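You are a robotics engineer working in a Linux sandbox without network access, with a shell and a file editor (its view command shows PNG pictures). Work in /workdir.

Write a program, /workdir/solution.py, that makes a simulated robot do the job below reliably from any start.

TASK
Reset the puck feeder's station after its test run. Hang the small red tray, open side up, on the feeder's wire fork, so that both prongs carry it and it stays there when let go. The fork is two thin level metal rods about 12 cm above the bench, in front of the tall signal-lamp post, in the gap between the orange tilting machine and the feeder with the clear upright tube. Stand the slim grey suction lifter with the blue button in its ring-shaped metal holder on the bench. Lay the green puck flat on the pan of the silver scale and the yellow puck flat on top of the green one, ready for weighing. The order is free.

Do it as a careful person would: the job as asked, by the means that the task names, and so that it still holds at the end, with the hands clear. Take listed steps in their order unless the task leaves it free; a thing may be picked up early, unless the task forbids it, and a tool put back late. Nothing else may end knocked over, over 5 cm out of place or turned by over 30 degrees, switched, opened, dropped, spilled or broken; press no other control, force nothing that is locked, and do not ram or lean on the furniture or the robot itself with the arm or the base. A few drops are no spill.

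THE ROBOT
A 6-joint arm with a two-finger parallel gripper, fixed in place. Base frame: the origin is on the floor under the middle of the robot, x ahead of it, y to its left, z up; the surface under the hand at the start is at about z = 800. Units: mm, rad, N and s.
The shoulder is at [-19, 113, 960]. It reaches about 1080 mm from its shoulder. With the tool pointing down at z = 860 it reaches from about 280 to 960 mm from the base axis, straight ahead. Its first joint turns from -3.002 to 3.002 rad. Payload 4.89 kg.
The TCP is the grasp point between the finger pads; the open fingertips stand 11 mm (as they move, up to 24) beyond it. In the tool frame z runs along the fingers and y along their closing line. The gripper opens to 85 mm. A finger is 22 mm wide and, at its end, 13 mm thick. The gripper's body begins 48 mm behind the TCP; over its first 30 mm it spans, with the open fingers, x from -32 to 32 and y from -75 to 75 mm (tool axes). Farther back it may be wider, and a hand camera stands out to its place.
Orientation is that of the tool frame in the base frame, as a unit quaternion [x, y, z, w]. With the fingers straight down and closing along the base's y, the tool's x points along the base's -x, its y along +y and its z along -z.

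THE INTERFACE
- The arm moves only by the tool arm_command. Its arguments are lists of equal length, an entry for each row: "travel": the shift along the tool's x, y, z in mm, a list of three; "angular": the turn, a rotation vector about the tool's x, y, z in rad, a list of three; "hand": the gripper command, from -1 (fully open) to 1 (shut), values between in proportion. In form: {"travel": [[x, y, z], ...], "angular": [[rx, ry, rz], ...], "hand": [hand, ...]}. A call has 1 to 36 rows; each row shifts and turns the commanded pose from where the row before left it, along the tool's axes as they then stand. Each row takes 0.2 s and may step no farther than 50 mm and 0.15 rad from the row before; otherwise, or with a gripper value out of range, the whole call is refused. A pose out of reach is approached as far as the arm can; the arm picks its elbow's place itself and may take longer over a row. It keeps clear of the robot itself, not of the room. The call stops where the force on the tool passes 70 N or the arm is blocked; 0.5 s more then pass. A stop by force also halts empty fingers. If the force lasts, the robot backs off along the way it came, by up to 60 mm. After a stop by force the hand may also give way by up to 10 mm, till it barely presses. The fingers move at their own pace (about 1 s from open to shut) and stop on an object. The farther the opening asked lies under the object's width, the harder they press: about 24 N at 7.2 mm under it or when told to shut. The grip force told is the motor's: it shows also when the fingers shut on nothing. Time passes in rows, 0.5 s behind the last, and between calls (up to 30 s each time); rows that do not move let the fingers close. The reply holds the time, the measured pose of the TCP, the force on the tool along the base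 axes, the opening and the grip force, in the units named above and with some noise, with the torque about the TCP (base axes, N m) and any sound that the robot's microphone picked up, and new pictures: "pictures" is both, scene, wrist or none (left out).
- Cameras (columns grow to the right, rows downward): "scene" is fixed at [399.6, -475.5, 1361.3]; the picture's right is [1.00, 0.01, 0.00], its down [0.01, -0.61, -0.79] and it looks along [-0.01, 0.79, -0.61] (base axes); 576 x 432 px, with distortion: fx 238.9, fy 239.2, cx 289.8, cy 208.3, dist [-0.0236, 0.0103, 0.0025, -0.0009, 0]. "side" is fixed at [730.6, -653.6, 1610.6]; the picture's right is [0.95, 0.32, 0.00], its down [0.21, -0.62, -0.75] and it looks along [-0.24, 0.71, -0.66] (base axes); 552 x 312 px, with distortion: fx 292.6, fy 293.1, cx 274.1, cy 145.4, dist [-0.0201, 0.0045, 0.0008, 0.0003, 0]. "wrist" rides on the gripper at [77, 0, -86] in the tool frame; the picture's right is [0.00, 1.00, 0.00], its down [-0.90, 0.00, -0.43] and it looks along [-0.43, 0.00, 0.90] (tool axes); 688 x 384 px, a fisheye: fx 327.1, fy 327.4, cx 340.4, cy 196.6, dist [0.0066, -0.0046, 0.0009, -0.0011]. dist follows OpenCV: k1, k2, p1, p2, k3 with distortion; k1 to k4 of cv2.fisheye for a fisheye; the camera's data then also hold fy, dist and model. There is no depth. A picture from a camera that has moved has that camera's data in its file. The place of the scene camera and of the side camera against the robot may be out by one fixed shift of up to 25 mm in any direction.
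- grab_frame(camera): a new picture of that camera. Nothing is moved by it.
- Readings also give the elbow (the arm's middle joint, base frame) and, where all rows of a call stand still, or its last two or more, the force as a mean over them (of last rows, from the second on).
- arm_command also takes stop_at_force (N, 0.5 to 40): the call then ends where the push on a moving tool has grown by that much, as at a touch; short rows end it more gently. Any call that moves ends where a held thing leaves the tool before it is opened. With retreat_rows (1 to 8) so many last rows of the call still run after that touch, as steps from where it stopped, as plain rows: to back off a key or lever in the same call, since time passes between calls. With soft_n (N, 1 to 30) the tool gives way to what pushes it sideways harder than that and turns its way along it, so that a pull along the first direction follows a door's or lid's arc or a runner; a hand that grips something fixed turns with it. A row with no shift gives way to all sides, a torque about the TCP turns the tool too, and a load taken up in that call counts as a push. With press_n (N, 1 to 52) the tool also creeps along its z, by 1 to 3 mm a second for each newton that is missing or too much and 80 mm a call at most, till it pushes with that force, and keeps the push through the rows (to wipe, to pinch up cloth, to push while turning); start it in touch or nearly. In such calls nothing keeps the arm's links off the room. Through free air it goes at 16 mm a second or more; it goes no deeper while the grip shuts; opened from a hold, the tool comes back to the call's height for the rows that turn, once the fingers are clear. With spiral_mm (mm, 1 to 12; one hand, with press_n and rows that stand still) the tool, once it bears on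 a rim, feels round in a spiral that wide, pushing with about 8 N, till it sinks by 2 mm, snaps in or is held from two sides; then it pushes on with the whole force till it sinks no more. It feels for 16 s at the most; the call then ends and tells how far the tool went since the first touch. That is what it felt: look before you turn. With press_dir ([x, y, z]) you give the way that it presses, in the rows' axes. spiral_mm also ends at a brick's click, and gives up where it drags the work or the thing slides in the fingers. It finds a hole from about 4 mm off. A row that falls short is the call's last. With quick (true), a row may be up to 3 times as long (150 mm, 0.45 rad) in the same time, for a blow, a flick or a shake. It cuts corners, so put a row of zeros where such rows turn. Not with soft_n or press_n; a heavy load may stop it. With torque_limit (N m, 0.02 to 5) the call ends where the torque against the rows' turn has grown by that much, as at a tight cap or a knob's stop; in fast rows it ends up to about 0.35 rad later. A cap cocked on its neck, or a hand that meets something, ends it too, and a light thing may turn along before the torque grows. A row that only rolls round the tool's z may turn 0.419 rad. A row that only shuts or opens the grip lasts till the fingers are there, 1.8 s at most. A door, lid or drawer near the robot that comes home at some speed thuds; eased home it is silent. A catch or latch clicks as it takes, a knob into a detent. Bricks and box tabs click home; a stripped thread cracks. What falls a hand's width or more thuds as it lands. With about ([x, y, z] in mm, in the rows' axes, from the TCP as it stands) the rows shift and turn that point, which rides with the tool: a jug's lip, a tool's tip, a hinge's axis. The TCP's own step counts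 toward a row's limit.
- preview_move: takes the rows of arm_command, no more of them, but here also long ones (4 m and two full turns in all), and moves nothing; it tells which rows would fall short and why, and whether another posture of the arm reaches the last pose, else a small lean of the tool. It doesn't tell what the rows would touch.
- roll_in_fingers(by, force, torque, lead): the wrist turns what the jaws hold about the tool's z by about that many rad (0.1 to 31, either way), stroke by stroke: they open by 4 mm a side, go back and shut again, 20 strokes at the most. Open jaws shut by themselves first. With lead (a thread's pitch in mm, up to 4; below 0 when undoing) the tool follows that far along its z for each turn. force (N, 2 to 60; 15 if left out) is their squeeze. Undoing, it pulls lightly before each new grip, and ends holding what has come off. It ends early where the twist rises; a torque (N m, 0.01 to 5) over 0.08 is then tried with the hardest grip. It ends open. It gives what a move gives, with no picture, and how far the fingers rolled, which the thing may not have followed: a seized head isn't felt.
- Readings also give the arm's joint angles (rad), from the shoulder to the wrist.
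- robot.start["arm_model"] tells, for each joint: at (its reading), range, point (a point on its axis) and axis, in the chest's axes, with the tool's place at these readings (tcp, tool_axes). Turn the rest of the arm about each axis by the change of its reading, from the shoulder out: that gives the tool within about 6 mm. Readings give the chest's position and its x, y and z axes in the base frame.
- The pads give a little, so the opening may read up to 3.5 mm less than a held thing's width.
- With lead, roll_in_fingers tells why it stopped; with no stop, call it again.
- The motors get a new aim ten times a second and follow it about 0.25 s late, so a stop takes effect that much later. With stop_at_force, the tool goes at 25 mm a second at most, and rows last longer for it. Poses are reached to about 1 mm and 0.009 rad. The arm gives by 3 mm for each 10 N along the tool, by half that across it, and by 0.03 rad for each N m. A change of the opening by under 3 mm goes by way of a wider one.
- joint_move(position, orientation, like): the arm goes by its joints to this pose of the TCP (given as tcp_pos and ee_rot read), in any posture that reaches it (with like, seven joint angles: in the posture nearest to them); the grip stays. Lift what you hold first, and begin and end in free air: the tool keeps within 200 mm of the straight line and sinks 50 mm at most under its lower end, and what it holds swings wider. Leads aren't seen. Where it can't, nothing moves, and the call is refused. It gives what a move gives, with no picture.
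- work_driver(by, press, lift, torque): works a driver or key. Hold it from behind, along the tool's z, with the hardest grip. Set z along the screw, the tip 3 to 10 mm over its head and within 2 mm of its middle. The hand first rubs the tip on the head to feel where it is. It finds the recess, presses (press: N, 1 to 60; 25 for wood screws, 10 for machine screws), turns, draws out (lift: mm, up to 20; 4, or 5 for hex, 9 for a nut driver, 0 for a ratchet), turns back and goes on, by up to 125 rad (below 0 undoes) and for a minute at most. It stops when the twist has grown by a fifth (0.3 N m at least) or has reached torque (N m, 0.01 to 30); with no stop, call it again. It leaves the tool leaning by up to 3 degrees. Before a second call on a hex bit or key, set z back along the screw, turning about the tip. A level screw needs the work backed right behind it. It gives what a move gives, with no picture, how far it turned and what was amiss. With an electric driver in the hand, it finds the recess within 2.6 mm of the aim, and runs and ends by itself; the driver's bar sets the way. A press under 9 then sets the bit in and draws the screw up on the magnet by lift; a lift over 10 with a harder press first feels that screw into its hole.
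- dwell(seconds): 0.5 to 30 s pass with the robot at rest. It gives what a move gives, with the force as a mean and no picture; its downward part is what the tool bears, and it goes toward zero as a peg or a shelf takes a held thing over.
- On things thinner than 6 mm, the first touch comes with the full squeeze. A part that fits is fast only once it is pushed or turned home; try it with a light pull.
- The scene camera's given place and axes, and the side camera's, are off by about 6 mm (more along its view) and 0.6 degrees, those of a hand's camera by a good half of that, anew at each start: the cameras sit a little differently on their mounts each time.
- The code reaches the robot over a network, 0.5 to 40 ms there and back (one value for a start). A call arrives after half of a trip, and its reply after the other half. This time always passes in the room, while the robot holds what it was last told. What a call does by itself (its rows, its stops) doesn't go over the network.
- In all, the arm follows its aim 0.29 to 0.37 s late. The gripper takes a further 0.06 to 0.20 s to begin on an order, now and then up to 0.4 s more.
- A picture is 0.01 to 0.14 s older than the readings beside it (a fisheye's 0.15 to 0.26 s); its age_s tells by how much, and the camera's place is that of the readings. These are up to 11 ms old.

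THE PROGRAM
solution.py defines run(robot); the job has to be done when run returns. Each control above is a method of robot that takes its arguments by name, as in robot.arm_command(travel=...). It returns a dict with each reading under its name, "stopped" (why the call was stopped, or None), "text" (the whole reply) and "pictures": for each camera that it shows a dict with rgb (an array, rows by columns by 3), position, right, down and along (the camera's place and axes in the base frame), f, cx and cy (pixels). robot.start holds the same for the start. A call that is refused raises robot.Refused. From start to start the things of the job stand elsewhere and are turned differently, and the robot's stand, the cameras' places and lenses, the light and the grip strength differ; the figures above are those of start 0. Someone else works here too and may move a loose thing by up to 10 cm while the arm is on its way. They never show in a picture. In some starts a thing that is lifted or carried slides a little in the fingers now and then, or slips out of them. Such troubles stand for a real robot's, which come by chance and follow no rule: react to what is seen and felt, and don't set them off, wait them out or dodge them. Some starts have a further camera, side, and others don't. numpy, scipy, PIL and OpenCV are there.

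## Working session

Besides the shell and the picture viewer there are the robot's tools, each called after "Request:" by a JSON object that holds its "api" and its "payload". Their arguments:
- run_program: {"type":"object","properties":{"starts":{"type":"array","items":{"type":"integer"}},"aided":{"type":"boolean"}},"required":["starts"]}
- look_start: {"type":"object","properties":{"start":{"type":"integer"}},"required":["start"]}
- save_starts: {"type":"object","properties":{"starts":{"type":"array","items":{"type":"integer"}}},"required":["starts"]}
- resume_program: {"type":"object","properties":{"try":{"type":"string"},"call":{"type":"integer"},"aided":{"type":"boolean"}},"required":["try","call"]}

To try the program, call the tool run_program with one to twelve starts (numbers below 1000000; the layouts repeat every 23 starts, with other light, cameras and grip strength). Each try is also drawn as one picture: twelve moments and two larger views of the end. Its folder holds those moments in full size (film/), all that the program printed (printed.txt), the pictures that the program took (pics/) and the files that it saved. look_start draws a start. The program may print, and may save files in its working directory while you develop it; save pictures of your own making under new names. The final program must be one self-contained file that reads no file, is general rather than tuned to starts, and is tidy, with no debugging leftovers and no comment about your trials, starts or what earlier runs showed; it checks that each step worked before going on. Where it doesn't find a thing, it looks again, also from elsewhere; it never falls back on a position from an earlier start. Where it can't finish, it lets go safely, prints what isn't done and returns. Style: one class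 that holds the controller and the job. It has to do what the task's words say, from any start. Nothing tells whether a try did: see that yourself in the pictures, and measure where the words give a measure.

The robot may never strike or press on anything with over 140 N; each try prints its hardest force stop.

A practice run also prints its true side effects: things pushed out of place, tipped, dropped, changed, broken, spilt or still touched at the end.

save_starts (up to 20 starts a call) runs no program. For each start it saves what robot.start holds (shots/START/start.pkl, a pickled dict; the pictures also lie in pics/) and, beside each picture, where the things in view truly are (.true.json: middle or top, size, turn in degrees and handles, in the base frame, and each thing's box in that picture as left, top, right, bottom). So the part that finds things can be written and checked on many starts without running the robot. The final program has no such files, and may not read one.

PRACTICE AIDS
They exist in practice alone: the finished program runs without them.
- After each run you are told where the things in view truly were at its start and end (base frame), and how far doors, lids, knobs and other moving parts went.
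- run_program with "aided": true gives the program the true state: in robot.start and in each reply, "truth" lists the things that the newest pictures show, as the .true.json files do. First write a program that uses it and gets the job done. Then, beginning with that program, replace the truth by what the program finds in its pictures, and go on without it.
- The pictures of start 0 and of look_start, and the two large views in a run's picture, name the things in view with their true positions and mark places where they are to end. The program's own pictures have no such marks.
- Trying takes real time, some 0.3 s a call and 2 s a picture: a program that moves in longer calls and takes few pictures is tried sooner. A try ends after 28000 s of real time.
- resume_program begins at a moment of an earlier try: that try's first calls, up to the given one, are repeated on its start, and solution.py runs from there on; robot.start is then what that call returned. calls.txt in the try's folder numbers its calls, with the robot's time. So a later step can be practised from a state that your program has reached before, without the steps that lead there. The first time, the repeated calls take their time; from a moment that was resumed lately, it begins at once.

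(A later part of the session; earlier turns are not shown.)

```bash
cd /workdir && ls && wc -l src/*.py && cat build.sh && cat src/a_geometry.py
```

```text
__pycache__
build.sh
cal.py
cal0.npy
cam.py
dev
grid.py
kin.py
mont.py
pics
runs
shots
solution.py
src
src_bak_1249
src_bak_1640
src_bak_1810
start0
tab.py
tab2.py
  338 src/a_geometry.py
  426 src/b_vision.py
  715 src/c_control.py
    4 src/z_run.py
 1483 total
#!/bin/bash
# usage: build.sh [tail file]
cd /workdir
cat src/a_geometry.py src/b_vision.py src/c_control.py ${1:-src/z_run.py} > solution.py
python3 -m py_compile solution.py && wc -l solution.py
"""Reset the puck feeder's station: lifter into its holder, pucks onto the scale, tray onto the fork.

Lengths are in mm and angles in rad.  A tool pose is (x, y, z, heading, lean): the fingers close
along a level line, and their tips lean from straight down toward the heading, away from the hand
camera.  The pose of a thing is a 4 x 4 matrix with its origin in the middle of its underside.
The station's own frame has its origin under the fork, x away from the robot and y along the
bench's slots toward the fence; where that frame lies is found anew in the pictures.
"""
import contextlib
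import functools
import itertools
from types import SimpleNamespace

import cv2
import numpy as np
from scipy.optimize import least_squares
from scipy.spatial.transform import Rotation

DEG = np.pi / 180
ALL_ROUND = np.arange(-12, 12) * 15 * DEG
BENCH = 800.0
FULLY_OPEN = 85.0
CAMERA_AT = np.array([77.0, 0.0, -86.0])
LOOKOUT_HEIGHT = 1270.0
MAST_SWING = 108 * DEG  # of the first joint, to the right, where the arm meets the mast on its stand
MAST_GAP = 80.0  # how far to the right the elbow may lean back before it meets that mast
SIGHT_ANGLE = 17 * DEG  # from the tool's z to a line of sight that passes clear of the fingers


# ---------------------------------------------------------------- geometry

def unit(vector):
    return vector / np.maximum(np.linalg.norm(vector, axis=-1, keepdims=True), 1e-9)


def wrap(angle):
    return (angle + np.pi) % (2 * np.pi) - np.pi


def frame(position=(0, 0, 0), turn=(0, 0, 0)):
    """The 4 x 4 pose with this position and rotation vector."""
    matrix = np.eye(4)
    matrix[:3, :3] = Rotation.from_rotvec(np.array(turn, float)).as_matrix()
    matrix[:3, 3] = position
    return matrix


def apply(matrix, points):
    return np.asarray(points, float) @ matrix[:3, :3].T + matrix[:3, 3]


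def heading_of(matrix, column=0):
    return np.arctan2(matrix[1, column], matrix[0, column])


def slant_of(matrix):
    """The angle between a thing's own z and the vertical."""
    return np.arccos(np.clip(matrix[2, 2], -1, 1))


def tool_axes(poses):
    """The rotation matrices of tool poses."""
    poses = np.asarray(poses, float)
    ch, sh, cl, sl = np.cos(poses[..., 3]), np.sin(poses[..., 3]), np.cos(poses[..., 4]), np.sin(poses[..., 4])
    rows = [[-ch * cl, -sh, ch * sl], [-sh * cl, ch, sh * sl], [-sl, 0 * sl, -cl]]
    return np.stack([np.stack(row, -1) for row in rows], -2)


def tool_frame(pose):
    matrix = frame(pose[:3])
    matrix[:3, :3] = tool_axes(pose)
    return matrix


def shifted(pose, back=0.0, up=0.0):
    """Tool poses drawn back along the fingers and raised."""
    result = np.array(pose, float)
    result[..., :3] += np.array([0, 0, up]) - back * tool_axes(pose)[..., 2]
    return result


def aimed(point, headings, leans, back=0.0):
    """Tool poses at every heading and lean whose fingers point at this point, `back` short of it."""
    heading, lean = (values.ravel() for values in np.meshgrid(headings, leans, indexing="ij"))
    poses = np.c_[np.tile(point, (len(lean), 1)), heading, lean]
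    return shifted(poses, np.resize(back, len(lean))[:, None])


def interpolate(corners, step, turn_step):
    """Tool poses along a polyline, in steps no longer than those given."""
    poses = [corners[0]]
    for a, b in zip(corners, corners[1:]):
        count = max(np.linalg.norm(b[:3] - a[:3]) / step, np.linalg.norm(b[3:] - a[3:]) / turn_step, 1)
        poses += list(np.linspace(a, b, int(np.ceil(count)) + 1)[1:])
    return np.array(poses)


def prism(place, size, radius=0.0):
    """A solid about the middle of `place` whose edges along z are rounded."""
    return place, np.array(size, float) / 2, radius


def block(x, y, z, radius=0.0):
    """An upright solid between these bounds."""
    return prism(frame(np.mean([x, y, z], 1)), np.ptp([x, y, z], 1), radius)


def placed(place, solid):
    """A solid that is given in the frame `place`, in the base frame."""
    return (place @ solid[0], *solid[1:])


def distance_to(solid, points):
    place, half, radius = solid
    local = np.abs((points - place[:3, 3]) @ place[:3, :3]) - half
    x, y, z = local[..., 0] + radius, local[..., 1] + radius, local[..., 2]
    flat = np.hypot(np.maximum(x, 0), np.maximum(y, 0)) + np.minimum(np.maximum(x, y), 0) - radius
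    return np.hypot(np.maximum(flat, 0), np.maximum(z, 0)) + np.minimum(np.maximum(flat, z), 0)


def room_among(solids, centres, radii, ample=40.0):
    """For each set of balls the least distance from these solids, up to `ample`."""
    room = np.full(len(centres), ample)
    for first in range(0, len(centres), 256):
        batch = slice(first, first + 256)
        low, high = centres[batch].min(0) - radii[:, None] - ample, centres[batch].max(0) + radii[:, None] + ample
        for place, half, radius in solids:
            extent = np.abs(place[:3, :3]) @ half
            near = ((low < place[:3, 3] + extent) & (high > place[:3, 3] - extent)).all(1)
            if near.any():
                gaps = distance_to((place, half, radius), centres[batch, near]) - radii[near]
                room[batch] = np.minimum(room[batch], gaps.min(1))
    return room


def outline(size, radius, heights):
    """Points round a rounded rectangle, or a circle, at each of these heights."""
    angle = (np.arange(48) + 0.5) * np.pi / 24
    ring = np.c_[np.cos(angle), np.sin(angle)]
    ring = radius * ring + np.sign(ring) * (np.array(size) / 2 - radius)
    return np.array([[x, y, z] for z in heights for x, y in ring])


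def circle(radius, *heights):
    return outline((2 * radius, 2 * radius), radius, heights)


def finger_reach(opening):
    """How far the fingertips stand beyond the TCP."""
    return np.sqrt(57 ** 2 - (opening / 2 - 6) ** 2) - 33


def floor_grips(point, headings, leans, width):
    """Tool poses whose shut fingertips reach just past a point of the floor and stay just above it."""
    tips = aimed(point, headings, leans)
    sine = np.sin(tips[:, 4])
    tips[:, :3] += np.c_[10 * sine * np.cos(tips[:, 3]), 10 * sine * np.sin(tips[:, 3]), 3 + 11 * np.abs(sine)]
    return shifted(tips, finger_reach(width))


def hand_balls(opening):
    """Balls (x, y, z, radius) that cover the hand, in the tool frame; the fingers come first."""
    half, tip = opening / 2, finger_reach(opening)
    balls = [(x, s * (half + 6.5), tip - z, 7) for s in (-1, 1) for x in (-5, 5) for z in (7, 19, 31)]
    for s in (-1, 1):
        balls += [(0, s * (half + 16), tip - 57, 16), (0, s * (half / 2 + 18), -55, 19), (0, s * 20, -80, 21),
                  (0, s * 70, -42, 8), (0, s * 66, -66, 8), (0, s * 62, -95, 9)]
        balls += [(-53, s * 15, z, 2) for z in (-89, -110, -130)]
    balls += [(0, 0, z, 39) for z in (-115, -145, -175, -205, -235, -262)]
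    return np.array(balls + [(84, 0, -100, 21), (55, 0, -120, 10)], float)


FINGER_BALLS = 12


# ---------------------------------------------------------------- the station and its things

CRADLE = frame((-137, -136, 1057), (0, 41 * DEG, 0))
FIXTURES = {
    "cradle": prism(CRADLE, (167, 314, 60)),
    "cradle flange": prism(CRADLE @ frame((0, -79, 38)), (72, 72, 18), 36),
    "cradle gearbox": prism(frame((-137, -328, 1057), (90 * DEG, 0, 0)), (102, 102, 72), 51),
    "cradle motor": block((-203, -118), (-368, -300), (850, 1090), 15),
    "cradle upright": block((-222, -50), (-330, -295), (800, 930)),
    "cradle neck": block((-190, -90), (-330, -295), (930, 1060)),
    "cradle far upright": block((-222, -62), (25, 60), (800, 1060)),
    "cradle hose": block((-60, 40), (-20, 85), (800, 865), 20),
    "cradle frame": block((-222, -50), (-330, 60), (800, 845)),
    "cradle foot": block((-233, -38), (-352, 75), (800, 814)),
    "feeder head": block((39, 340), (-40, 40), (1033, 1078)),
    "feeder sensor": block((88, 125), (-58, -40), (1030, 1055)),
    "feeder tube": block((43, 113), (-35, 35), (1078, 1260), 35),
    "feeder column": block((132, 245), (-48, 48), (800, 1035)),
    "feeder foot": block((72, 312), (-98, 98), (800, 814)),
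    "feeder handle": block((130, 230), (-137, -60), (800, 848)),
    "fork": block((-32, 32), (-71, 78), (920, 931)),
    "lamp post": block((-5, 40), (82, 125), (800, 1800)),
    "fence": block((-400, 1000), (150, 200), (800, 1250)),
    "rack": block((335, 700), (-150, 100), (800, 1150)),
    "pocket table": block((266, 620), (-540, -230), (970, 990)),
    "pocket table load": block((280, 620), (-520, -245), (990, 1030)),
    "pocket table foot": block((322, 620), (-515, -225), (800, 970)),
    "pocket table cable": prism(frame((279, -281, 845), (0, -40 * DEG, 0)), (26, 26, 110), 13),
    "pocket table cable loop": block((234, 320), (-320, -252), (882, 970), 15),
    "pendant": block((224, 480), (-797, -688), (800, 1015)),
    "pendant foot": block((282, 430), (-740, -648), (800, 900)),
    "holder": block((101, 147), (-798, -748), (800, 867), 15),
    "holder foot": block((102, 146), (-764, -720), (800, 809)),
}
LOOSE_THINGS_BOUND = block((-400, 330), (-1000, -150), (800, 945))
BENCH_EDGE = -365.0
WORK_AREA = (-420, 400), (-1090, 120)
SPARE_AREA = (-260, 180), (-640, -400)
OPEN_MIDDLE = 50, -500
LONGEST_CARRY = 1800.0  # the cost of a route above which a thing is first set down nearer to its goal
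HUBS = list(itertools.product((-230, -90, 50, 140), (-300, -440, -560)))
SURVEY = [  # what is looked at (x, y), from how far, at what heading and slant in degrees
    (-150, -470, 420, 80, 15), (130, -330, 420, 40, 25), (140, -560, 400, -50, 10), (124, -775, 330, 5, 42),
    (124, -775, 330, -100, 5), (-250, -700, 400, -75, 15), (-250, -660, 400, 20, 0)]
WIDE_SURVEY = [
    (-280, -380, 380, 60, 30), (30, -120, 380, 100, 45), (250, -180, 380, 50, 50), (300, -400, 340, 0, 58),
    (280, -600, 380, 10, 40), (200, -900, 420, -50, 35), (-100, -930, 420, -80, 30), (0, -550, 420, 0, 0)]
FORK_VIEWS = [  # tool poses, with the angles in degrees
    (75, -170, 1000, 110, 35), (45, -150, 1000, 92, 36), (70, -230, 1000, 102, 38), (50, -190, 1030, 95, 30)]

HOLDER_AT = np.array([124.0, -775.0, BENCH])
HOLDER_BORE, HOLDER_RIM = 18.0, 66.0
SEAT_HEIGHT = 8.0  # of the lifter's suction cup above the bench when the holder carries it
PRONG_X, PRONG_TOP, PRONG_TIP_RISE = 29.0, 925.0, 6.0
FORK_LEAN = 38 * DEG  # at which the hand fits between the cradle's flange and the feeder's head

PUCK_RADIUS, PUCK_HEIGHT = 27.0, 20.0
TRAY_SIZE, TRAY_WALL = (120.0, 90.0, 35.0), 2.8
LIFTER_RADIUS, LIFTER_BAND, LIFTER_TOP = 15.0, 118.5, 133.0
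LIFTER_GRIP = 103.0
SCALE_SIZE, PAN_OFFSET, TARE_BUTTON = (170.0, 220.0, 18.0), 18.0, (55.0, -86.0, 0.0)
STACK_HEIGHT = BENCH + SCALE_SIZE[2] + PUCK_HEIGHT

JOB = "lifter", "tray", "green puck", "yellow puck"
MOST_TRIES = 15
CARRIERS = {  # what a thing comes close to when it is put where it belongs
    "lifter": ("holder", "holder foot", "bench"), "tray": ("fork",),
    "green puck": ("scale", "bench"), "yellow puck": ("scale", "green puck"),
}
SIZES = {  # overall size and the radius of the upright edges
    "lifter": ((31, 31, LIFTER_TOP), 15.5),
    "yellow puck": ((54, 54, PUCK_HEIGHT), PUCK_RADIUS),
    "green puck": ((54, 54, PUCK_HEIGHT), PUCK_RADIUS),
    "tray": (TRAY_SIZE, 8.5),
    "scale": (SCALE_SIZE, 15.0),
    "block tray": ((200, 140, 25), 8.0),
}
SUPPORTS = {  # heights above the bench at which a thing's underside may rest
    "green puck": (0, SCALE_SIZE[2], SCALE_SIZE[2] + PUCK_HEIGHT),
    "yellow puck": (0, SCALE_SIZE[2], SCALE_SIZE[2] + PUCK_HEIGHT),
    "tray": (0, PRONG_TOP - BENCH),
    "block tray": (0,),
}
GRIPS = {  # the opening beforehand, the width when held, and how far that may be off
    "lifter": (60.0, 30.0, 3.5), "green puck": (76.0, 53.5, 4.0), "yellow puck": (76.0, 53.5, 4.0),
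    "tray": (30.0, 3.0, 1.8),
}
GRIP_PLAY = (4, 0.7, 4, 0.01, 0.08, 0.01)  # likely shifts and turns of a load between the pads, in the tool's axes
SETTLING = (4, 2, 4, 0.2, 0.15, 0.1)  # the same for a propped thing, as the pads close on it
PUCK = np.r_[circle(PUCK_RADIUS, 1, PUCK_HEIGHT - 1), circle(PUCK_RADIUS - 1, 0, PUCK_HEIGHT)]
LIFTER_BODY = block((-14, 14), (-14, 14), (39, 129), 14)
PARTS = {  # the convex parts whose outlines show in a layer of a picture
    "lifter": [("dark", np.r_[circle(12.5, 33, 129.5), circle(15.1, 36.5, 126)]), ("blue", circle(15.8, 112.5, 122)),
               ("dark", np.r_[circle(9.7, 0, 2), circle(6, 12)]), ("blue", circle(9.2, 132, LIFTER_TOP))],
    "green puck": [("green", PUCK)],
    "yellow puck": [("yellow", PUCK)],
    "tray": [("red", np.r_[outline((120.3, 90.3), 8.5, (2, 34.3)), outline((117, 87), 7, (0,))])],
    "block tray": [("blue", outline((200, 140), 8, (0, 16)))],
}


def middle_of(name, place):
    return apply(place, (0, 0, SIZES[name][0][2] / 2))


def solid_of(name, place):
    size, radius = SIZES[name]
    middle = place.copy()
    middle[:3, 3] = middle_of(name, place)
    return prism(middle, size, radius)


def tray_grips(place, direct):
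    """Tool poses that pinch a wall of the tray, and a cost for each; the `direct` ones suit the fork."""
    x, y = (np.array(TRAY_SIZE[:2]) - TRAY_WALL) / 2
    liked, leans, depth, spots = FORK_LEAN, FORK_LEAN + np.array([0, -2]) * DEG, 13, [(0, -27, -y), (2, 27, y)]
    if not direct:
        liked, leans, depth = 10 * DEG, np.arange(-50, 51, 10) * DEG, 19
        spots = [(turn, 0, side * y) for turn in (0, 2) for side in (-1, 1)]
        spots += [(turn, side * x, 0) for turn in (1, 3) for side in (-1, 1)]
    grips, costs = [], []
    for turn, x, y in spots:
        wall = place @ frame((x, y, TRAY_SIZE[2] - depth), (0, 0, turn * np.pi / 2))
        heading, off_plumb = heading_of(wall, 1) - np.pi / 2, abs(wall[2, 1])
        square = np.arctan2(-wall[0, 2] * np.cos(heading) - wall[1, 2] * np.sin(heading), wall[2, 2])
        grips.append(aimed(wall[:3, 3], [heading], square + leans, finger_reach(GRIPS["tray"][1])))
        costs.append(2 * np.abs(leans - liked) + (5 * off_plumb if off_plumb < 0.5 else np.inf))
    return np.concatenate(grips), np.concatenate(costs)


def puck_grips(place, direct):
    """Tool poses that grip a lying or upended puck across its width, and a cost for each."""
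    width = GRIPS["green puck"][1]
    if slant_of(place) > 60 * DEG:
        headings, leans = heading_of(place, 2) + np.array([0, np.pi]), np.array([-65, -55, -47, 40, 47]) * DEG
        grips = aimed(middle_of("green puck", place), headings, leans, finger_reach(width) - 3)
        return grips, 2 * np.abs(grips[:, 4] + 55 * DEG)
    leans = np.arange(-30, 41, 10) if direct else np.arange(-80, 51, 10)
    grips = floor_grips(place[:3, 3], ALL_ROUND, leans * DEG, width)
    return grips, 2 * np.abs(grips[:, 4])


def lifter_grips(place, direct):
    """Tool poses that grip the standing or fallen lifter's body, and a cost for each."""
    if slant_of(place) < 45 * DEG:
        leans = np.arange(5, 46, 10) if direct else np.arange(-75, 76, 10)
        grips = aimed(apply(place, (0, 0, LIFTER_GRIP)), ALL_ROUND, leans * DEG)
        return grips, 2 * np.abs(grips[:, 4] - 25 * DEG)
    leans = np.arange(-65, -14, 10) if direct else np.arange(-75, 46, 10)
    headings = heading_of(place, 2) + np.array([0] if direct else [0, np.pi])
    spots = apply(place, [(0, 0, z) for z in ((90,) if direct else (50, 75, 100))])
    propped = middle_of("lifter", place)[2] > BENCH + LIFTER_RADIUS + 6
    spots[:, 2] -= 8 if propped and not direct else LIFTER_RADIUS
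    grips = np.concatenate([floor_grips(spot, headings, leans * DEG, GRIPS["lifter"][1]) for spot in spots])
    return grips, 2 * np.abs(grips[:, 4] + 45 * DEG * direct)


def grip_poses(name, place, direct):
    """Tool poses that grip a thing at `place`, and a cost for each.

    The `direct` ones suit the thing's goal; the others are many more and serve to get it out of a corner.
    """
    return {"tray": tray_grips, "lifter": lifter_grips}.get(name, puck_grips)(place, direct)
```

```bash
cd /workdir && cat src/b_vision.py
```

```text
# ---------------------------------------------------------------- pictures

HUES = {  # middle and half range of the hue in degrees, least saturation
    "red": (355, 10, 0.35), "orange": (17, 11, 0.5), "yellow": (47, 14, 0.4),
    "green": (138, 24, 0.18), "blue": (208, 22, 0.4),
}
BLOB = [(-100, -2, 1), (6, 18, -1)]  # the bands of a filter that answers to a filled shape


def project(shot, points):
    """The pixels at which the hand's fisheye shows these points."""
    local = (np.asarray(points, float) - shot.camera[:3, 3]) @ shot.camera[:3, :3]
    across = np.hypot(local[..., 0], local[..., 1]) + 1e-9
    angle = np.arctan2(across, local[..., 2])
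    bent = angle * np.polyval([*shot.dist[::-1], 1], np.minimum(angle, 1.3) ** 2)
    return local[..., :2] * (bent / across)[..., None] * shot.focal + shot.centre


def local_rays(shot, pixels):
    """The directions of pixels in the camera's own axes."""
    flat = (np.asarray(pixels, float) - shot.centre) / shot.focal
    bent = angle = np.linalg.norm(flat, axis=-1, keepdims=True) + 1e-9
    for _ in range(4):
        angle = bent / np.polyval([*shot.dist[::-1], 1], angle ** 2)
    return np.concatenate([flat / bent * np.sin(angle), np.cos(angle)], -1)


def sample(image, pixels):
    """The image's values at these pixels, and zero outside it."""
    pixels = np.asarray(pixels, np.float32)
    grid = pixels.reshape(-1, pixels.shape[-2], 2)
    return cv2.remap(image, grid, None, cv2.INTER_LINEAR).reshape(pixels.shape[:-1])


def clear_view(shot):
    """1 where the picture shows the room, 0 on the hand and outside the lens's circle."""
    mask = np.zeros(shot.rgb.shape[:2], np.uint8)
    cv2.circle(mask, tuple(int(c) for c in shot.centre), int(1.06 * shot.focal[0]), 1, -1)
    half, tip = shot.opening / 2, finger_reach(shot.opening)
    parts = [((-11, 11), (half, half + 9), (tip - 38, tip)),
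             ((-14, 14), (half + 1, half + 15), (tip - 46, tip - 24)),
             ((-20, 20), (half + 1, half + 33), (tip - 72, tip - 44)),
             ((-20, 20), (2, half + 10), (-90, tip - 62)),
             ((-7, 7), (60, 79), (-95, -35))]
    for side, bounds in itertools.product((-1, 1), parts):
        corners = np.array(list(itertools.product(*bounds))) * (1, side, 1)
        pixels = project(shot, apply(shot.tool, corners))
        cv2.fillConvexPoly(mask, cv2.convexHull(np.round(pixels).astype(np.int32)), 0)
    return cv2.erode(mask, np.ones((9, 9), np.uint8), borderValue=0).astype(np.float32)


def white_level(shots):
    """The colour of the bright grey bench, to take out exposure and colour cast."""
    pixels = np.concatenate([shot.rgb[shot.clear > 0][::7] for shot in shots]).astype(np.float32)
    top = pixels.max(1)
    return np.median(pixels[(top > np.median(top)) & (top < 245) & (np.ptp(pixels, axis=1) < 0.3 * top)], axis=0)


def layer(shot, kind):
    """How much each pixel looks like a colour of HUES, 'bright', 'dark' or 'edges'."""
    if kind not in shot.layers:
        rgb = shot.rgb.astype(np.float32) / shot.white
        if kind == "bright":
            image = rgb.mean(2)
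        elif kind == "dark":
            image = np.clip(1 - rgb.max(2), 0, 1)
        elif kind == "edges":
            grey = np.log(cv2.GaussianBlur(rgb.mean(2), (0, 0), 0.8) + 0.15)
            image = np.clip(np.hypot(cv2.Sobel(grey, -1, 1, 0), cv2.Sobel(grey, -1, 0, 1)) * 2 - 0.15, 0, 1)
        else:
            hue, saturation, value = cv2.split(cv2.cvtColor(cv2.GaussianBlur(rgb, (0, 0), 0.6), cv2.COLOR_RGB2HSV))
            middle, span, least = HUES[kind]
            off = np.abs((hue - middle + 180) % 360 - 180)
            core = ((off < span) & (saturation > least) & (value > 0.17)).astype(np.uint8)
            chroma = saturation * value * (off < span + 12)
            near = cv2.dilate(chroma * core, np.ones((5, 5), np.uint8))
            image = np.clip(chroma / np.maximum(near, 0.1), 0, 1) * (near > 0)
        shot.layers[kind] = image.astype(np.float32)
    return shot.layers[kind]


def mean_over(shots, kind, points, least=1):
    """A layer's mean over the pictures that show these points, and how many do."""
    total = count = 0
    for shot in shots:
        pixels = project(shot, points)
        seen = sample(shot.clear, pixels)
        total, count = total + seen * sample(layer(shot, kind), pixels), count + seen
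    return total / np.maximum(count, least), count


def plane(place, x, y, z, step):
    """A level grid of points in the frame `place`: rows along its y, columns along its x."""
    gx, gy = np.meshgrid(np.arange(x[0], x[1] + 1e-6, step), np.arange(y[0], y[1] + 1e-6, step))
    return apply(place, np.stack([gx, gy, np.full_like(gx, z)], -1))


def slot_heading(shots):
    """The direction across the bench's slots, away from the robot."""
    angles, weights = [], []
    for shot in shots:
        grid = plane(frame(shot.camera[:3, 3] * (1, 1, 0)), (-350, 350), (-350, 350), BENCH, 2.0)
        pixels = project(shot, grid)
        image = cv2.GaussianBlur(sample(layer(shot, "bright"), pixels), (0, 0), 1.0)
        seen = cv2.erode(sample(shot.clear, pixels), np.ones((9, 9), np.uint8)) > 0.9
        slope = cv2.Scharr(image, -1, 1, 0) + 1j * cv2.Scharr(image, -1, 0, 1)
        doubled = cv2.blur((slope ** 2).real, (9, 9)) + 1j * cv2.blur((slope ** 2).imag, (9, 9))
        angles.append(np.angle(doubled[seen]))
        weights.append(np.sqrt(np.abs(doubled[seen])))
    angles, weights = np.concatenate(angles), np.concatenate(weights)
    counts, edges = np.histogram(angles, 90, (-np.pi, np.pi), weights=weights)
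    best = edges[counts.argmax()] + np.pi / 90
    for width in (6 * DEG, 4 * DEG, 3 * DEG, 3 * DEG):
        off = wrap(angles - best)
        best += np.average(off, weights=weights * np.exp(-(off / width) ** 2))
    return wrap(best) / 2


def mount_error(shots):
    """How the hand camera truly sits against its given place, from features seen in several pictures."""
    sift = cv2.SIFT_create(contrastThreshold=0.015, enable_precise_upscale=True)
    features = []
    for shot in shots:
        grey = np.clip(150 * layer(shot, "bright"), 0, 255).astype(np.uint8)
        keys, codes = sift.detectAndCompute(grey, cv2.erode(shot.clear, np.ones((9, 9))).astype(np.uint8))
        features.append((local_rays(shot, [key.pt for key in keys]), np.sqrt(codes / codes.sum(1, keepdims=True))))
    places = np.array([shot.given for shot in shots])
    matches = []
    for (i, (rays_i, codes_i)), (j, (rays_j, codes_j)) in itertools.combinations(enumerate(features), 2):
        unlike = 1 - codes_i @ codes_j.T
        partner, (best, second) = unlike.argmin(1), np.partition(unlike, 1, axis=1)[:, :2].T
        u, v = rays_i @ places[i, :3, :3].T, rays_j[partner] @ places[j, :3, :3].T
        base, normal = places[j, :3, 3] - places[i, :3, 3], np.cross(u, v)
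        spread = np.linalg.norm(normal, axis=1) + 1e-9
        ranges = np.array([(np.cross(base, w) * normal).sum(1) / spread ** 2 for w in (v, u)])
        good = ((unlike.argmin(0)[partner] == np.arange(len(u))) & (best < 0.7 * second) & (spread > 0.08)
                & (ranges.min(0) > 100) & (ranges.max(0) < 900) & (np.abs(normal @ base) < 20 * spread)
                & (places[i, 2, 3] + ranges[0] * u[:, 2] > BENCH - 20))
        matches += [(i, j, *rays_i[k], *rays_j[partner[k]], np.hypot(*ranges[:, k])) for k in np.flatnonzero(good)]
    if len(matches) < 40:
        return np.eye(4)
    matches = np.array(matches)
    first, second = matches[:, :2].astype(int).T

    def misses(error):
        true = places @ frame(error[:3], error[3:])
        u = np.einsum("nij,nj->ni", true[first, :3, :3], matches[:, 2:5])
        v = np.einsum("nij,nj->ni", true[second, :3, :3], matches[:, 5:8])
        gap = ((true[second, :3, 3] - true[first, :3, 3]) * unit(np.cross(u, v))).sum(1)
        return np.r_[gap / matches[:, 8] / 0.001, error[:3] / 4, error[3:] / 0.007]

    error = np.zeros(6)
    for scale in (5, 2, 1):
        error = least_squares(misses, error, loss="cauchy", f_scale=scale, x_scale=[1] * 3 + [0.003] * 3).x
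    return frame(error[:3], error[3:])


def stencil(size, radius, step, bands, turn=0.0):
    """A filter that weighs bands (from, to, weight) of the distance outward from a rounded rectangle."""
    reach = step * np.ceil((np.hypot(*size) / 2 + bands[-1][1]) / step)
    grid = plane(frame(turn=(0, 0, -turn)), (-reach, reach), (-reach, reach), 0, step)
    outward = distance_to(prism(np.eye(4), (*size, 1e4), radius), grid)
    masks = [(outward >= low) & (outward < high) for low, high, _ in bands]
    return sum(band[2] * mask / mask.sum() for band, mask in zip(bands, masks)).astype(np.float32)


def best_match(image, grid, kernel):
    """The point of the grid at which a filter answers most, and that answer."""
    answer = cv2.filter2D(image.astype(np.float32), -1, kernel)
    row, column = np.unravel_index(answer.argmax(), answer.shape)
    near = np.s_[max(row - 2, 0):row + 3, max(column - 2, 0):column + 3]
    weights = np.maximum(answer[near] - np.median(answer[near]), 1e-9)
    return np.average(grid[near].reshape(-1, 3), 0, weights.ravel()), answer.max()


def holder_ring(shots, station, reach, step):
    """The middle of the holder's bright rim, and how plainly it shows."""
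    x, y, _ = HOLDER_AT
    grid = plane(station, (x - reach, x + reach), (y - reach, y + reach), BENCH + HOLDER_RIM, step)
    bright, _ = mean_over(shots, "bright", grid)
    ring = stencil((2 * HOLDER_BORE,) * 2, HOLDER_BORE, step, [(-5, -1, -0.6), (0.5, 3.5, 1), (5, 9, -0.4)])
    return best_match(bright, grid, ring)


def in_sight(shot, points, screens):
    """Which points none of these solids hides from the camera."""
    rays = points[:, None] + unit(shot.camera[:3, 3] - points)[:, None] * np.geomspace(4, 140, 16)[:, None]
    return np.all([distance_to(solid, rays).min(1) > 0 for solid in screens], axis=0)


def outline_edges(shot, kind, body, place, reach, screens):
    """Points of a convex body's outline, their normals, and the nearby edge pixels (nan where none shows)."""
    sight = apply(place, body) - shot.camera[:3, 3]
    ahead = unit(sight.mean(0))
    flat = sight @ np.linalg.svd(ahead[None])[2][1:].T / np.maximum(sight @ ahead, 1)[:, None]
    order = cv2.convexHull(flat.astype(np.float32), returnPoints=False).ravel()
    order = np.r_[order, order[0]]
    along = np.r_[0, np.cumsum(np.linalg.norm(np.diff(flat[order], axis=0), axis=1))]
    marks = np.linspace(0, along[-1], int(np.clip(along[-1] * shot.focal[0] / 3, 16, 120)), endpoint=False)
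    points = np.stack([np.interp(marks, along, column) for column in body[order].T], -1)
    pixels = project(shot, apply(place, points))
    normals = unit(np.roll(pixels, 1, 0) - np.roll(pixels, -1, 0))[:, ::-1] * (1, -1)
    normals *= np.sign((normals * (pixels - pixels.mean(0))).sum())
    steps = np.arange(-reach - 2, reach + 2.1, 0.5)
    probes = pixels[:, None] + steps[:, None] * normals[:, None]
    seen = (sample(shot.clear, probes).min(1) > 0.9) & in_sight(shot, apply(place, points), screens)
    values = sample(layer(shot, kind), probes)
    drop = cv2.filter2D(values, -1, np.array([[1, 1, 1, 1, 0, -1, -1, -1, -1]], np.float32) / 4)[:, 3:-3]
    steps = steps[3:-3]
    peak = (drop * (1 - 0.3 * np.abs(steps) / reach))[:, 1:-1].argmax(1) + 1
    before, top, after = (drop[np.arange(len(peak)), peak + k] for k in (-1, 0, 1))
    offset = steps[peak] + np.clip(0.25 * (before - after) / np.minimum(before - 2 * top + after, -1e-6), -0.5, 0.5)
    offset[top < 0.15] = np.nan
    return points[seen], normals[seen], (pixels + offset[:, None] * normals)[seen]


def fit_outline(shots, name, place, pivot, spread, screens=()):
    """Fit a thing's outline to the pictures, starting from `place`.

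    `spread` holds its likely shifts along and turns about the axes of `pivot`; zero holds one fixed.
    Returns the pose and the share of the outline in view that lies on an edge.
    """
    spread, relative = np.array(spread, float), np.linalg.inv(pivot) @ place
    basis = np.diag(spread)[spread > 0]
    values = np.zeros(len(basis))

    def pose_of(values):
        change = values @ basis
        return pivot @ frame(change[:3], change[3:]) @ relative

    def misses(values):
        pose = pose_of(values)
        return np.concatenate([((project(shot, apply(pose, points)) - edges) * normals).sum(1)
                               for shot, points, normals, edges in found])

    def costs(values):
        off = np.nan_to_num(misses(values))
        return np.r_[off / (1 + (3 * off / reach) ** 2) ** 0.35, values]

    ranges = [np.linalg.norm(shot.camera[:3, 3] - place[:3, 3]) for shot in shots]
    middle = apply(place, [(0, 0, SIZES[name][0][2] / 2)])
    hidden = [sample(shot.clear, project(shot, middle))[0] < 0.5 for shot in shots]
    shots = [shots[k] for k in np.lexsort((ranges, hidden))[:5]]
    zoom = max(250 / min(ranges), 1)
    for reach in np.round(np.array([12, 7, 4, 2]) * zoom):
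        own = [placed(pose_of(values), LIFTER_BODY)] if name == "lifter" else []
        found = [(shot, *outline_edges(shot, kind, body, pose_of(values), reach, [*screens, *own]))
                 for shot in shots for kind, body in PARTS[name]]
        values = least_squares(costs, values, max_nfev=10).x
    hits = np.abs(misses(values)) < 1.5 * zoom
    return pose_of(values), hits.sum() / max(len(hits), 25)


def flat_matches(shots, kind, shape, bands, area, heights, turn_step=15):
    """For each turn of a level shape: how well it shows in a layer at all these heights, and its pose at the first."""
    size, radius = shape
    grid = plane(*area, BENCH + heights[0], 4.0)
    image = np.min([mean_over(shots, kind, grid + (0, 0, height - heights[0]), least=min(len(shots), 2))[0]
                    for height in heights], axis=0)
    found = []
    for turn in np.arange(0, 180, turn_step) * DEG if size[0] != size[1] else [0.0]:
        middle, answer = best_match(image, grid, stencil(size[:2], radius, 4.0, bands, turn))
        found.append((answer, frame(middle, (0, 0, turn + heading_of(area[0])))))
    return sorted(found, key=lambda match: -match[0])


def find_scale(shots, area):
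    """The scale is a smooth plate among the slots; its y points away from the display and the tare button."""
    plate = [(-200, -6, -1.5), (-3, 3, 1)]
    answer, place = flat_matches(shots, "edges", SIZES["scale"], plate, area, [SCALE_SIZE[2]], 5)[0]
    ends = [mean_over(shots, "edges", plane(place, (-70, 70), (y - 14, y + 14), 0, 2.0))[0].mean() for y in (-86, 86)]
    turn = np.pi if ends[1] > ends[0] else 0.0
    return place @ frame((0, 0, -SCALE_SIZE[2]), (0, 0, turn)) if answer > 0.35 else None


def flat_guesses(shots, name, area, supports):
    """Likely poses of a flat coloured thing at each height that it may rest at, at well different turns."""
    kind, tall, found = PARTS[name][0][0], SIZES[name][0][2], []
    for support in supports:
        kept = []
        for answer, place in flat_matches(shots, kind, SIZES[name], BLOB, area, support + tall * np.array([0.1, 0.9])):
            if answer > 0.25 and all(abs(place[:3, 0] @ other[:3, 0]) < 0.8 for _, other in kept):
                kept.append((answer, place @ frame((0, 0, -0.1 * tall))))
        found += kept
    return [place for _, place in sorted(found, key=lambda match: -match[0])]


def distinct(found, count):
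    """The best few poses of (score, pose) pairs that lie well apart."""
    kept = []
    for _, place in sorted(found, key=lambda match: -match[0]):
        if len(kept) < count and all(np.linalg.norm((place - other)[:3, 2:] * (50, 1)) > 15 for other in kept):
            kept.append(place)
    return kept


def standing_guesses(shots, area):
    """Likely poses of the upright lifter: a blue spot on top of a slim dark body."""
    spot_filter = stencil((18, 18), 9, 3.0, [(-9, -1, 1), (5, 15, -1)])
    probes = np.array([[(0, side, z) for z in (45, 62, 80, 98)] for side in (-8, 0, 8)])
    found = []
    for foot in (0, SEAT_HEIGHT):
        grid = plane(*area, BENCH + foot + LIFTER_TOP, 3.0)
        spot = cv2.filter2D(mean_over(shots, "blue", grid, least=min(len(shots), 2))[0], -1, spot_filter).ravel()
        best = np.argsort(spot)[-500:]
        feet = grid.reshape(-1, 3)[best] - (0, 0, LIFTER_TOP)
        dark, _ = mean_over(shots, "dark", feet[:, None, None] + probes)
        band, _ = mean_over(shots, "blue", feet + (0, 0, LIFTER_BAND))
        scores = spot[best] * (dark.mean(2).min(1) + dark.mean(1).min(1)) * (1 + band)
        found += [(scores[k], frame(feet[k])) for k in np.argsort(scores)[-60:]]
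    return distinct(found, 3)


def lying_guesses(shots, area):
    """Likely poses of the fallen lifter: from a blue stripe a smooth dark body leads to a thin neck and a black cup."""
    step, turns, found = 2.0, np.arange(0, 360, 3) * DEG, []
    stripe_filter = stencil((10, 10), 5, step, [(-5, 0, 1), (4, 12, -1)])
    for height, slope in ((16, 0.0), (28, -0.14), (27, 0.25)):
        lift = slope * (LIFTER_BAND - LIFTER_TOP / 2)
        grid = plane(*area, BENCH + height + lift, step)
        blue, _ = mean_over(shots, "blue", grid + (0, 0, LIFTER_RADIUS - 2))
        dark, _ = mean_over(shots, "dark", grid + (0, 0, 2 - lift))
        rows, columns = np.unravel_index(np.argsort(-cv2.filter2D(blue, -1, stripe_filter), None)[:400], blue.shape)

        def probe(image, along, aside):
            offsets = (np.array(along)[:, None] - LIFTER_BAND + 1j * np.array(aside)).ravel() / step
            spots = (columns + 1j * rows)[:, None, None] + np.exp(1j * turns)[:, None] * offsets
            values = [sample(image, np.stack([part.real, part.imag], -1)) for part in np.array_split(spots, 4)]
            return np.concatenate(values).reshape(len(rows), len(turns), len(along), len(aside))

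        body = probe(dark, range(42, 95, 5), (-10, -3, 3, 10))
        rough = np.abs(np.diff(body, axis=2)).mean((2, 3))
        cup = probe(dark, (2, 6), (-4, 4)).mean((2, 3)) - probe(dark, (16, 22, 28), (0,)).mean((2, 3))
        stripe = probe(blue, (116, 120), (-9, 0, 9)).mean(2).min(2) - probe(blue, (80, 103), (-9, 0, 9)).mean(2).max(2)
        scores = np.maximum(stripe, 0) * (np.minimum(body.mean(2).min(2), 0.4) - 3 * rough + 0.3 * cup)
        for spot, turn in zip(*np.unravel_index(np.argsort(-scores, None)[:50], scores.shape)):
            band = frame(grid[rows[spot], columns[spot]], (0, 0, turns[turn] + heading_of(area[0])))
            laid = band @ frame(turn=(0, np.pi / 2 - slope, 0)) @ frame((0, 0, -LIFTER_BAND))
            found.append((scores[spot, turn], laid))
    return distinct(found, 3)


def prong_offset(shots, station):
    """How far along the station's x the fork's two bright rods lie from where they are expected, or None."""
    grid = plane(station, (-60, 60), (-54, 20), PRONG_TOP - 0.5, 0.5)
    profile = np.median(mean_over(shots, "bright", grid)[0], 0)
    across = np.linspace(-60, 60, len(profile))
    offsets = np.arange(-20, 20, 0.25)
    rods = [np.interp(offsets + x, across, profile) for x in PRONG_X * np.array([[-1], [1]]).repeat(3) + (0, -4, 4) * 2]
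    ridges = np.minimum(rods[0] - (rods[1] + rods[2]) / 2, rods[3] - (rods[4] + rods[5]) / 2)
    return offsets[ridges.argmax()] if ridges.max() > 0.07 else None


def rim_guesses(shots, name, area):
    """Poses of a puck that stands on its rim, facing every way, where its colour shows best."""
    core = [(-100, -12, 1), (6, 18, -1)]
    answer, middle = flat_matches(shots, PARTS[name][0][0], SIZES[name], core, area, [PUCK_RADIUS])[0]
    upended = frame(turn=(0, np.pi / 2, 0)) @ frame((0, 0, -PUCK_HEIGHT / 2))
    return [middle @ frame(turn=(0, 0, turn * DEG)) @ upended for turn in range(0, 180, 30) if answer > 0.25]


def side_guesses(shots, area):
    """Likely poses of the tray on one of its long or short sides."""
    length, width, depth = TRAY_SIZE
    for across, tall, turn in ((length, width, 0), (width, length, np.pi / 2)):
        answer, middle = flat_matches(shots, "red", ((across, depth), 4), BLOB, area, [tall / 2, 5, tall - 5])[0]
        if answer > 0.25:
            yield middle @ frame(turn=(np.pi / 2, 0, 0)) @ frame((0, 0, -depth / 2), (0, 0, turn))


def opened_rightly(shots, place):
    """The tray's pose or its mirror image, which has the same outline: its underside is smooth, its inside isn't."""
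    mirrored, votes = place @ frame((0, 0, TRAY_SIZE[2]), (np.pi, 0, 0)), 0.0
    for shot, (pose, sign) in itertools.product(shots, ((place, 1), (mirrored, -1))):
        facing = unit(shot.camera[:3, 3] - middle_of("tray", place)) @ pose[:3, 2]
        pixels = project(shot, plane(pose, (-48, 48), (-33, 33), TRAY_SIZE[2], 2.0))
        seen = sample(shot.clear * cv2.erode(layer(shot, "red"), np.ones((5, 5))), pixels) > 0.5
        if facing > 0.3 and seen.mean() > 0.5:
            creases = np.percentile(sample(layer(shot, "edges"), pixels)[seen], 95)
            votes += sign * facing * np.clip(creases - 0.26, -0.15, 0.15)
    return place if votes >= 0 else mirrored


def guesses_for(shots, name, area, last):
    """Likely poses of a thing, the likeliest first.  With `last`, it is taken to rest as it did there."""
    if last is not None:
        yield last
    if name == "lifter":
        yield from standing_guesses(shots, area)
        yield from lying_guesses(shots, area)
        return
    yield from flat_guesses(shots, name, area, SUPPORTS[name] if last is None else [last[2, 3] - BENCH])
    if "puck" in name and last is None:
        yield from rim_guesses(shots, name, area)
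    if name == "tray" and last is None:
        yield from side_guesses(shots, area)


def shares_of(name):
    """The share of a thing's outline that has to show, and the share that leaves no doubt."""
    return (0.36, 0.47) if name == "lifter" else (0.5, 0.8)


def find_thing(shots, name, area, screens, last=None):
    """A thing's pose as these pictures show it, or None; a usual rest is preferred to a slanting one."""
    if name == "scale":
        return find_scale(shots, area)
    enough, plain = shares_of(name)
    best, best_score = None, 0.0
    for guess in guesses_for(shots, name, area, last):
        pivot = frame(middle_of(name, guess))
        place, share = fit_outline(shots, name, guess, pivot, (8, 8, 0, 0, 0, 0.15), screens)
        fits = [(place, share, 0.0)]
        if last is None and share < 0.85:
            fits.append((*fit_outline(shots, name, place, pivot, (8, 8, 8, 0.15, 0.15, 0.15), screens), 0.1))
        for place, share, handicap in fits:
            like_a_block = "puck" in name and slant_of(place) > 45 * DEG
            if share > enough + 0.2 * like_a_block and share - handicap > best_score:
                best, best_score = place, share - handicap
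        if best_score > plain:
            break
    if name == "tray" and best is not None and slant_of(best) > 60 * DEG:
        return opened_rightly(shots, best)
    return best
```

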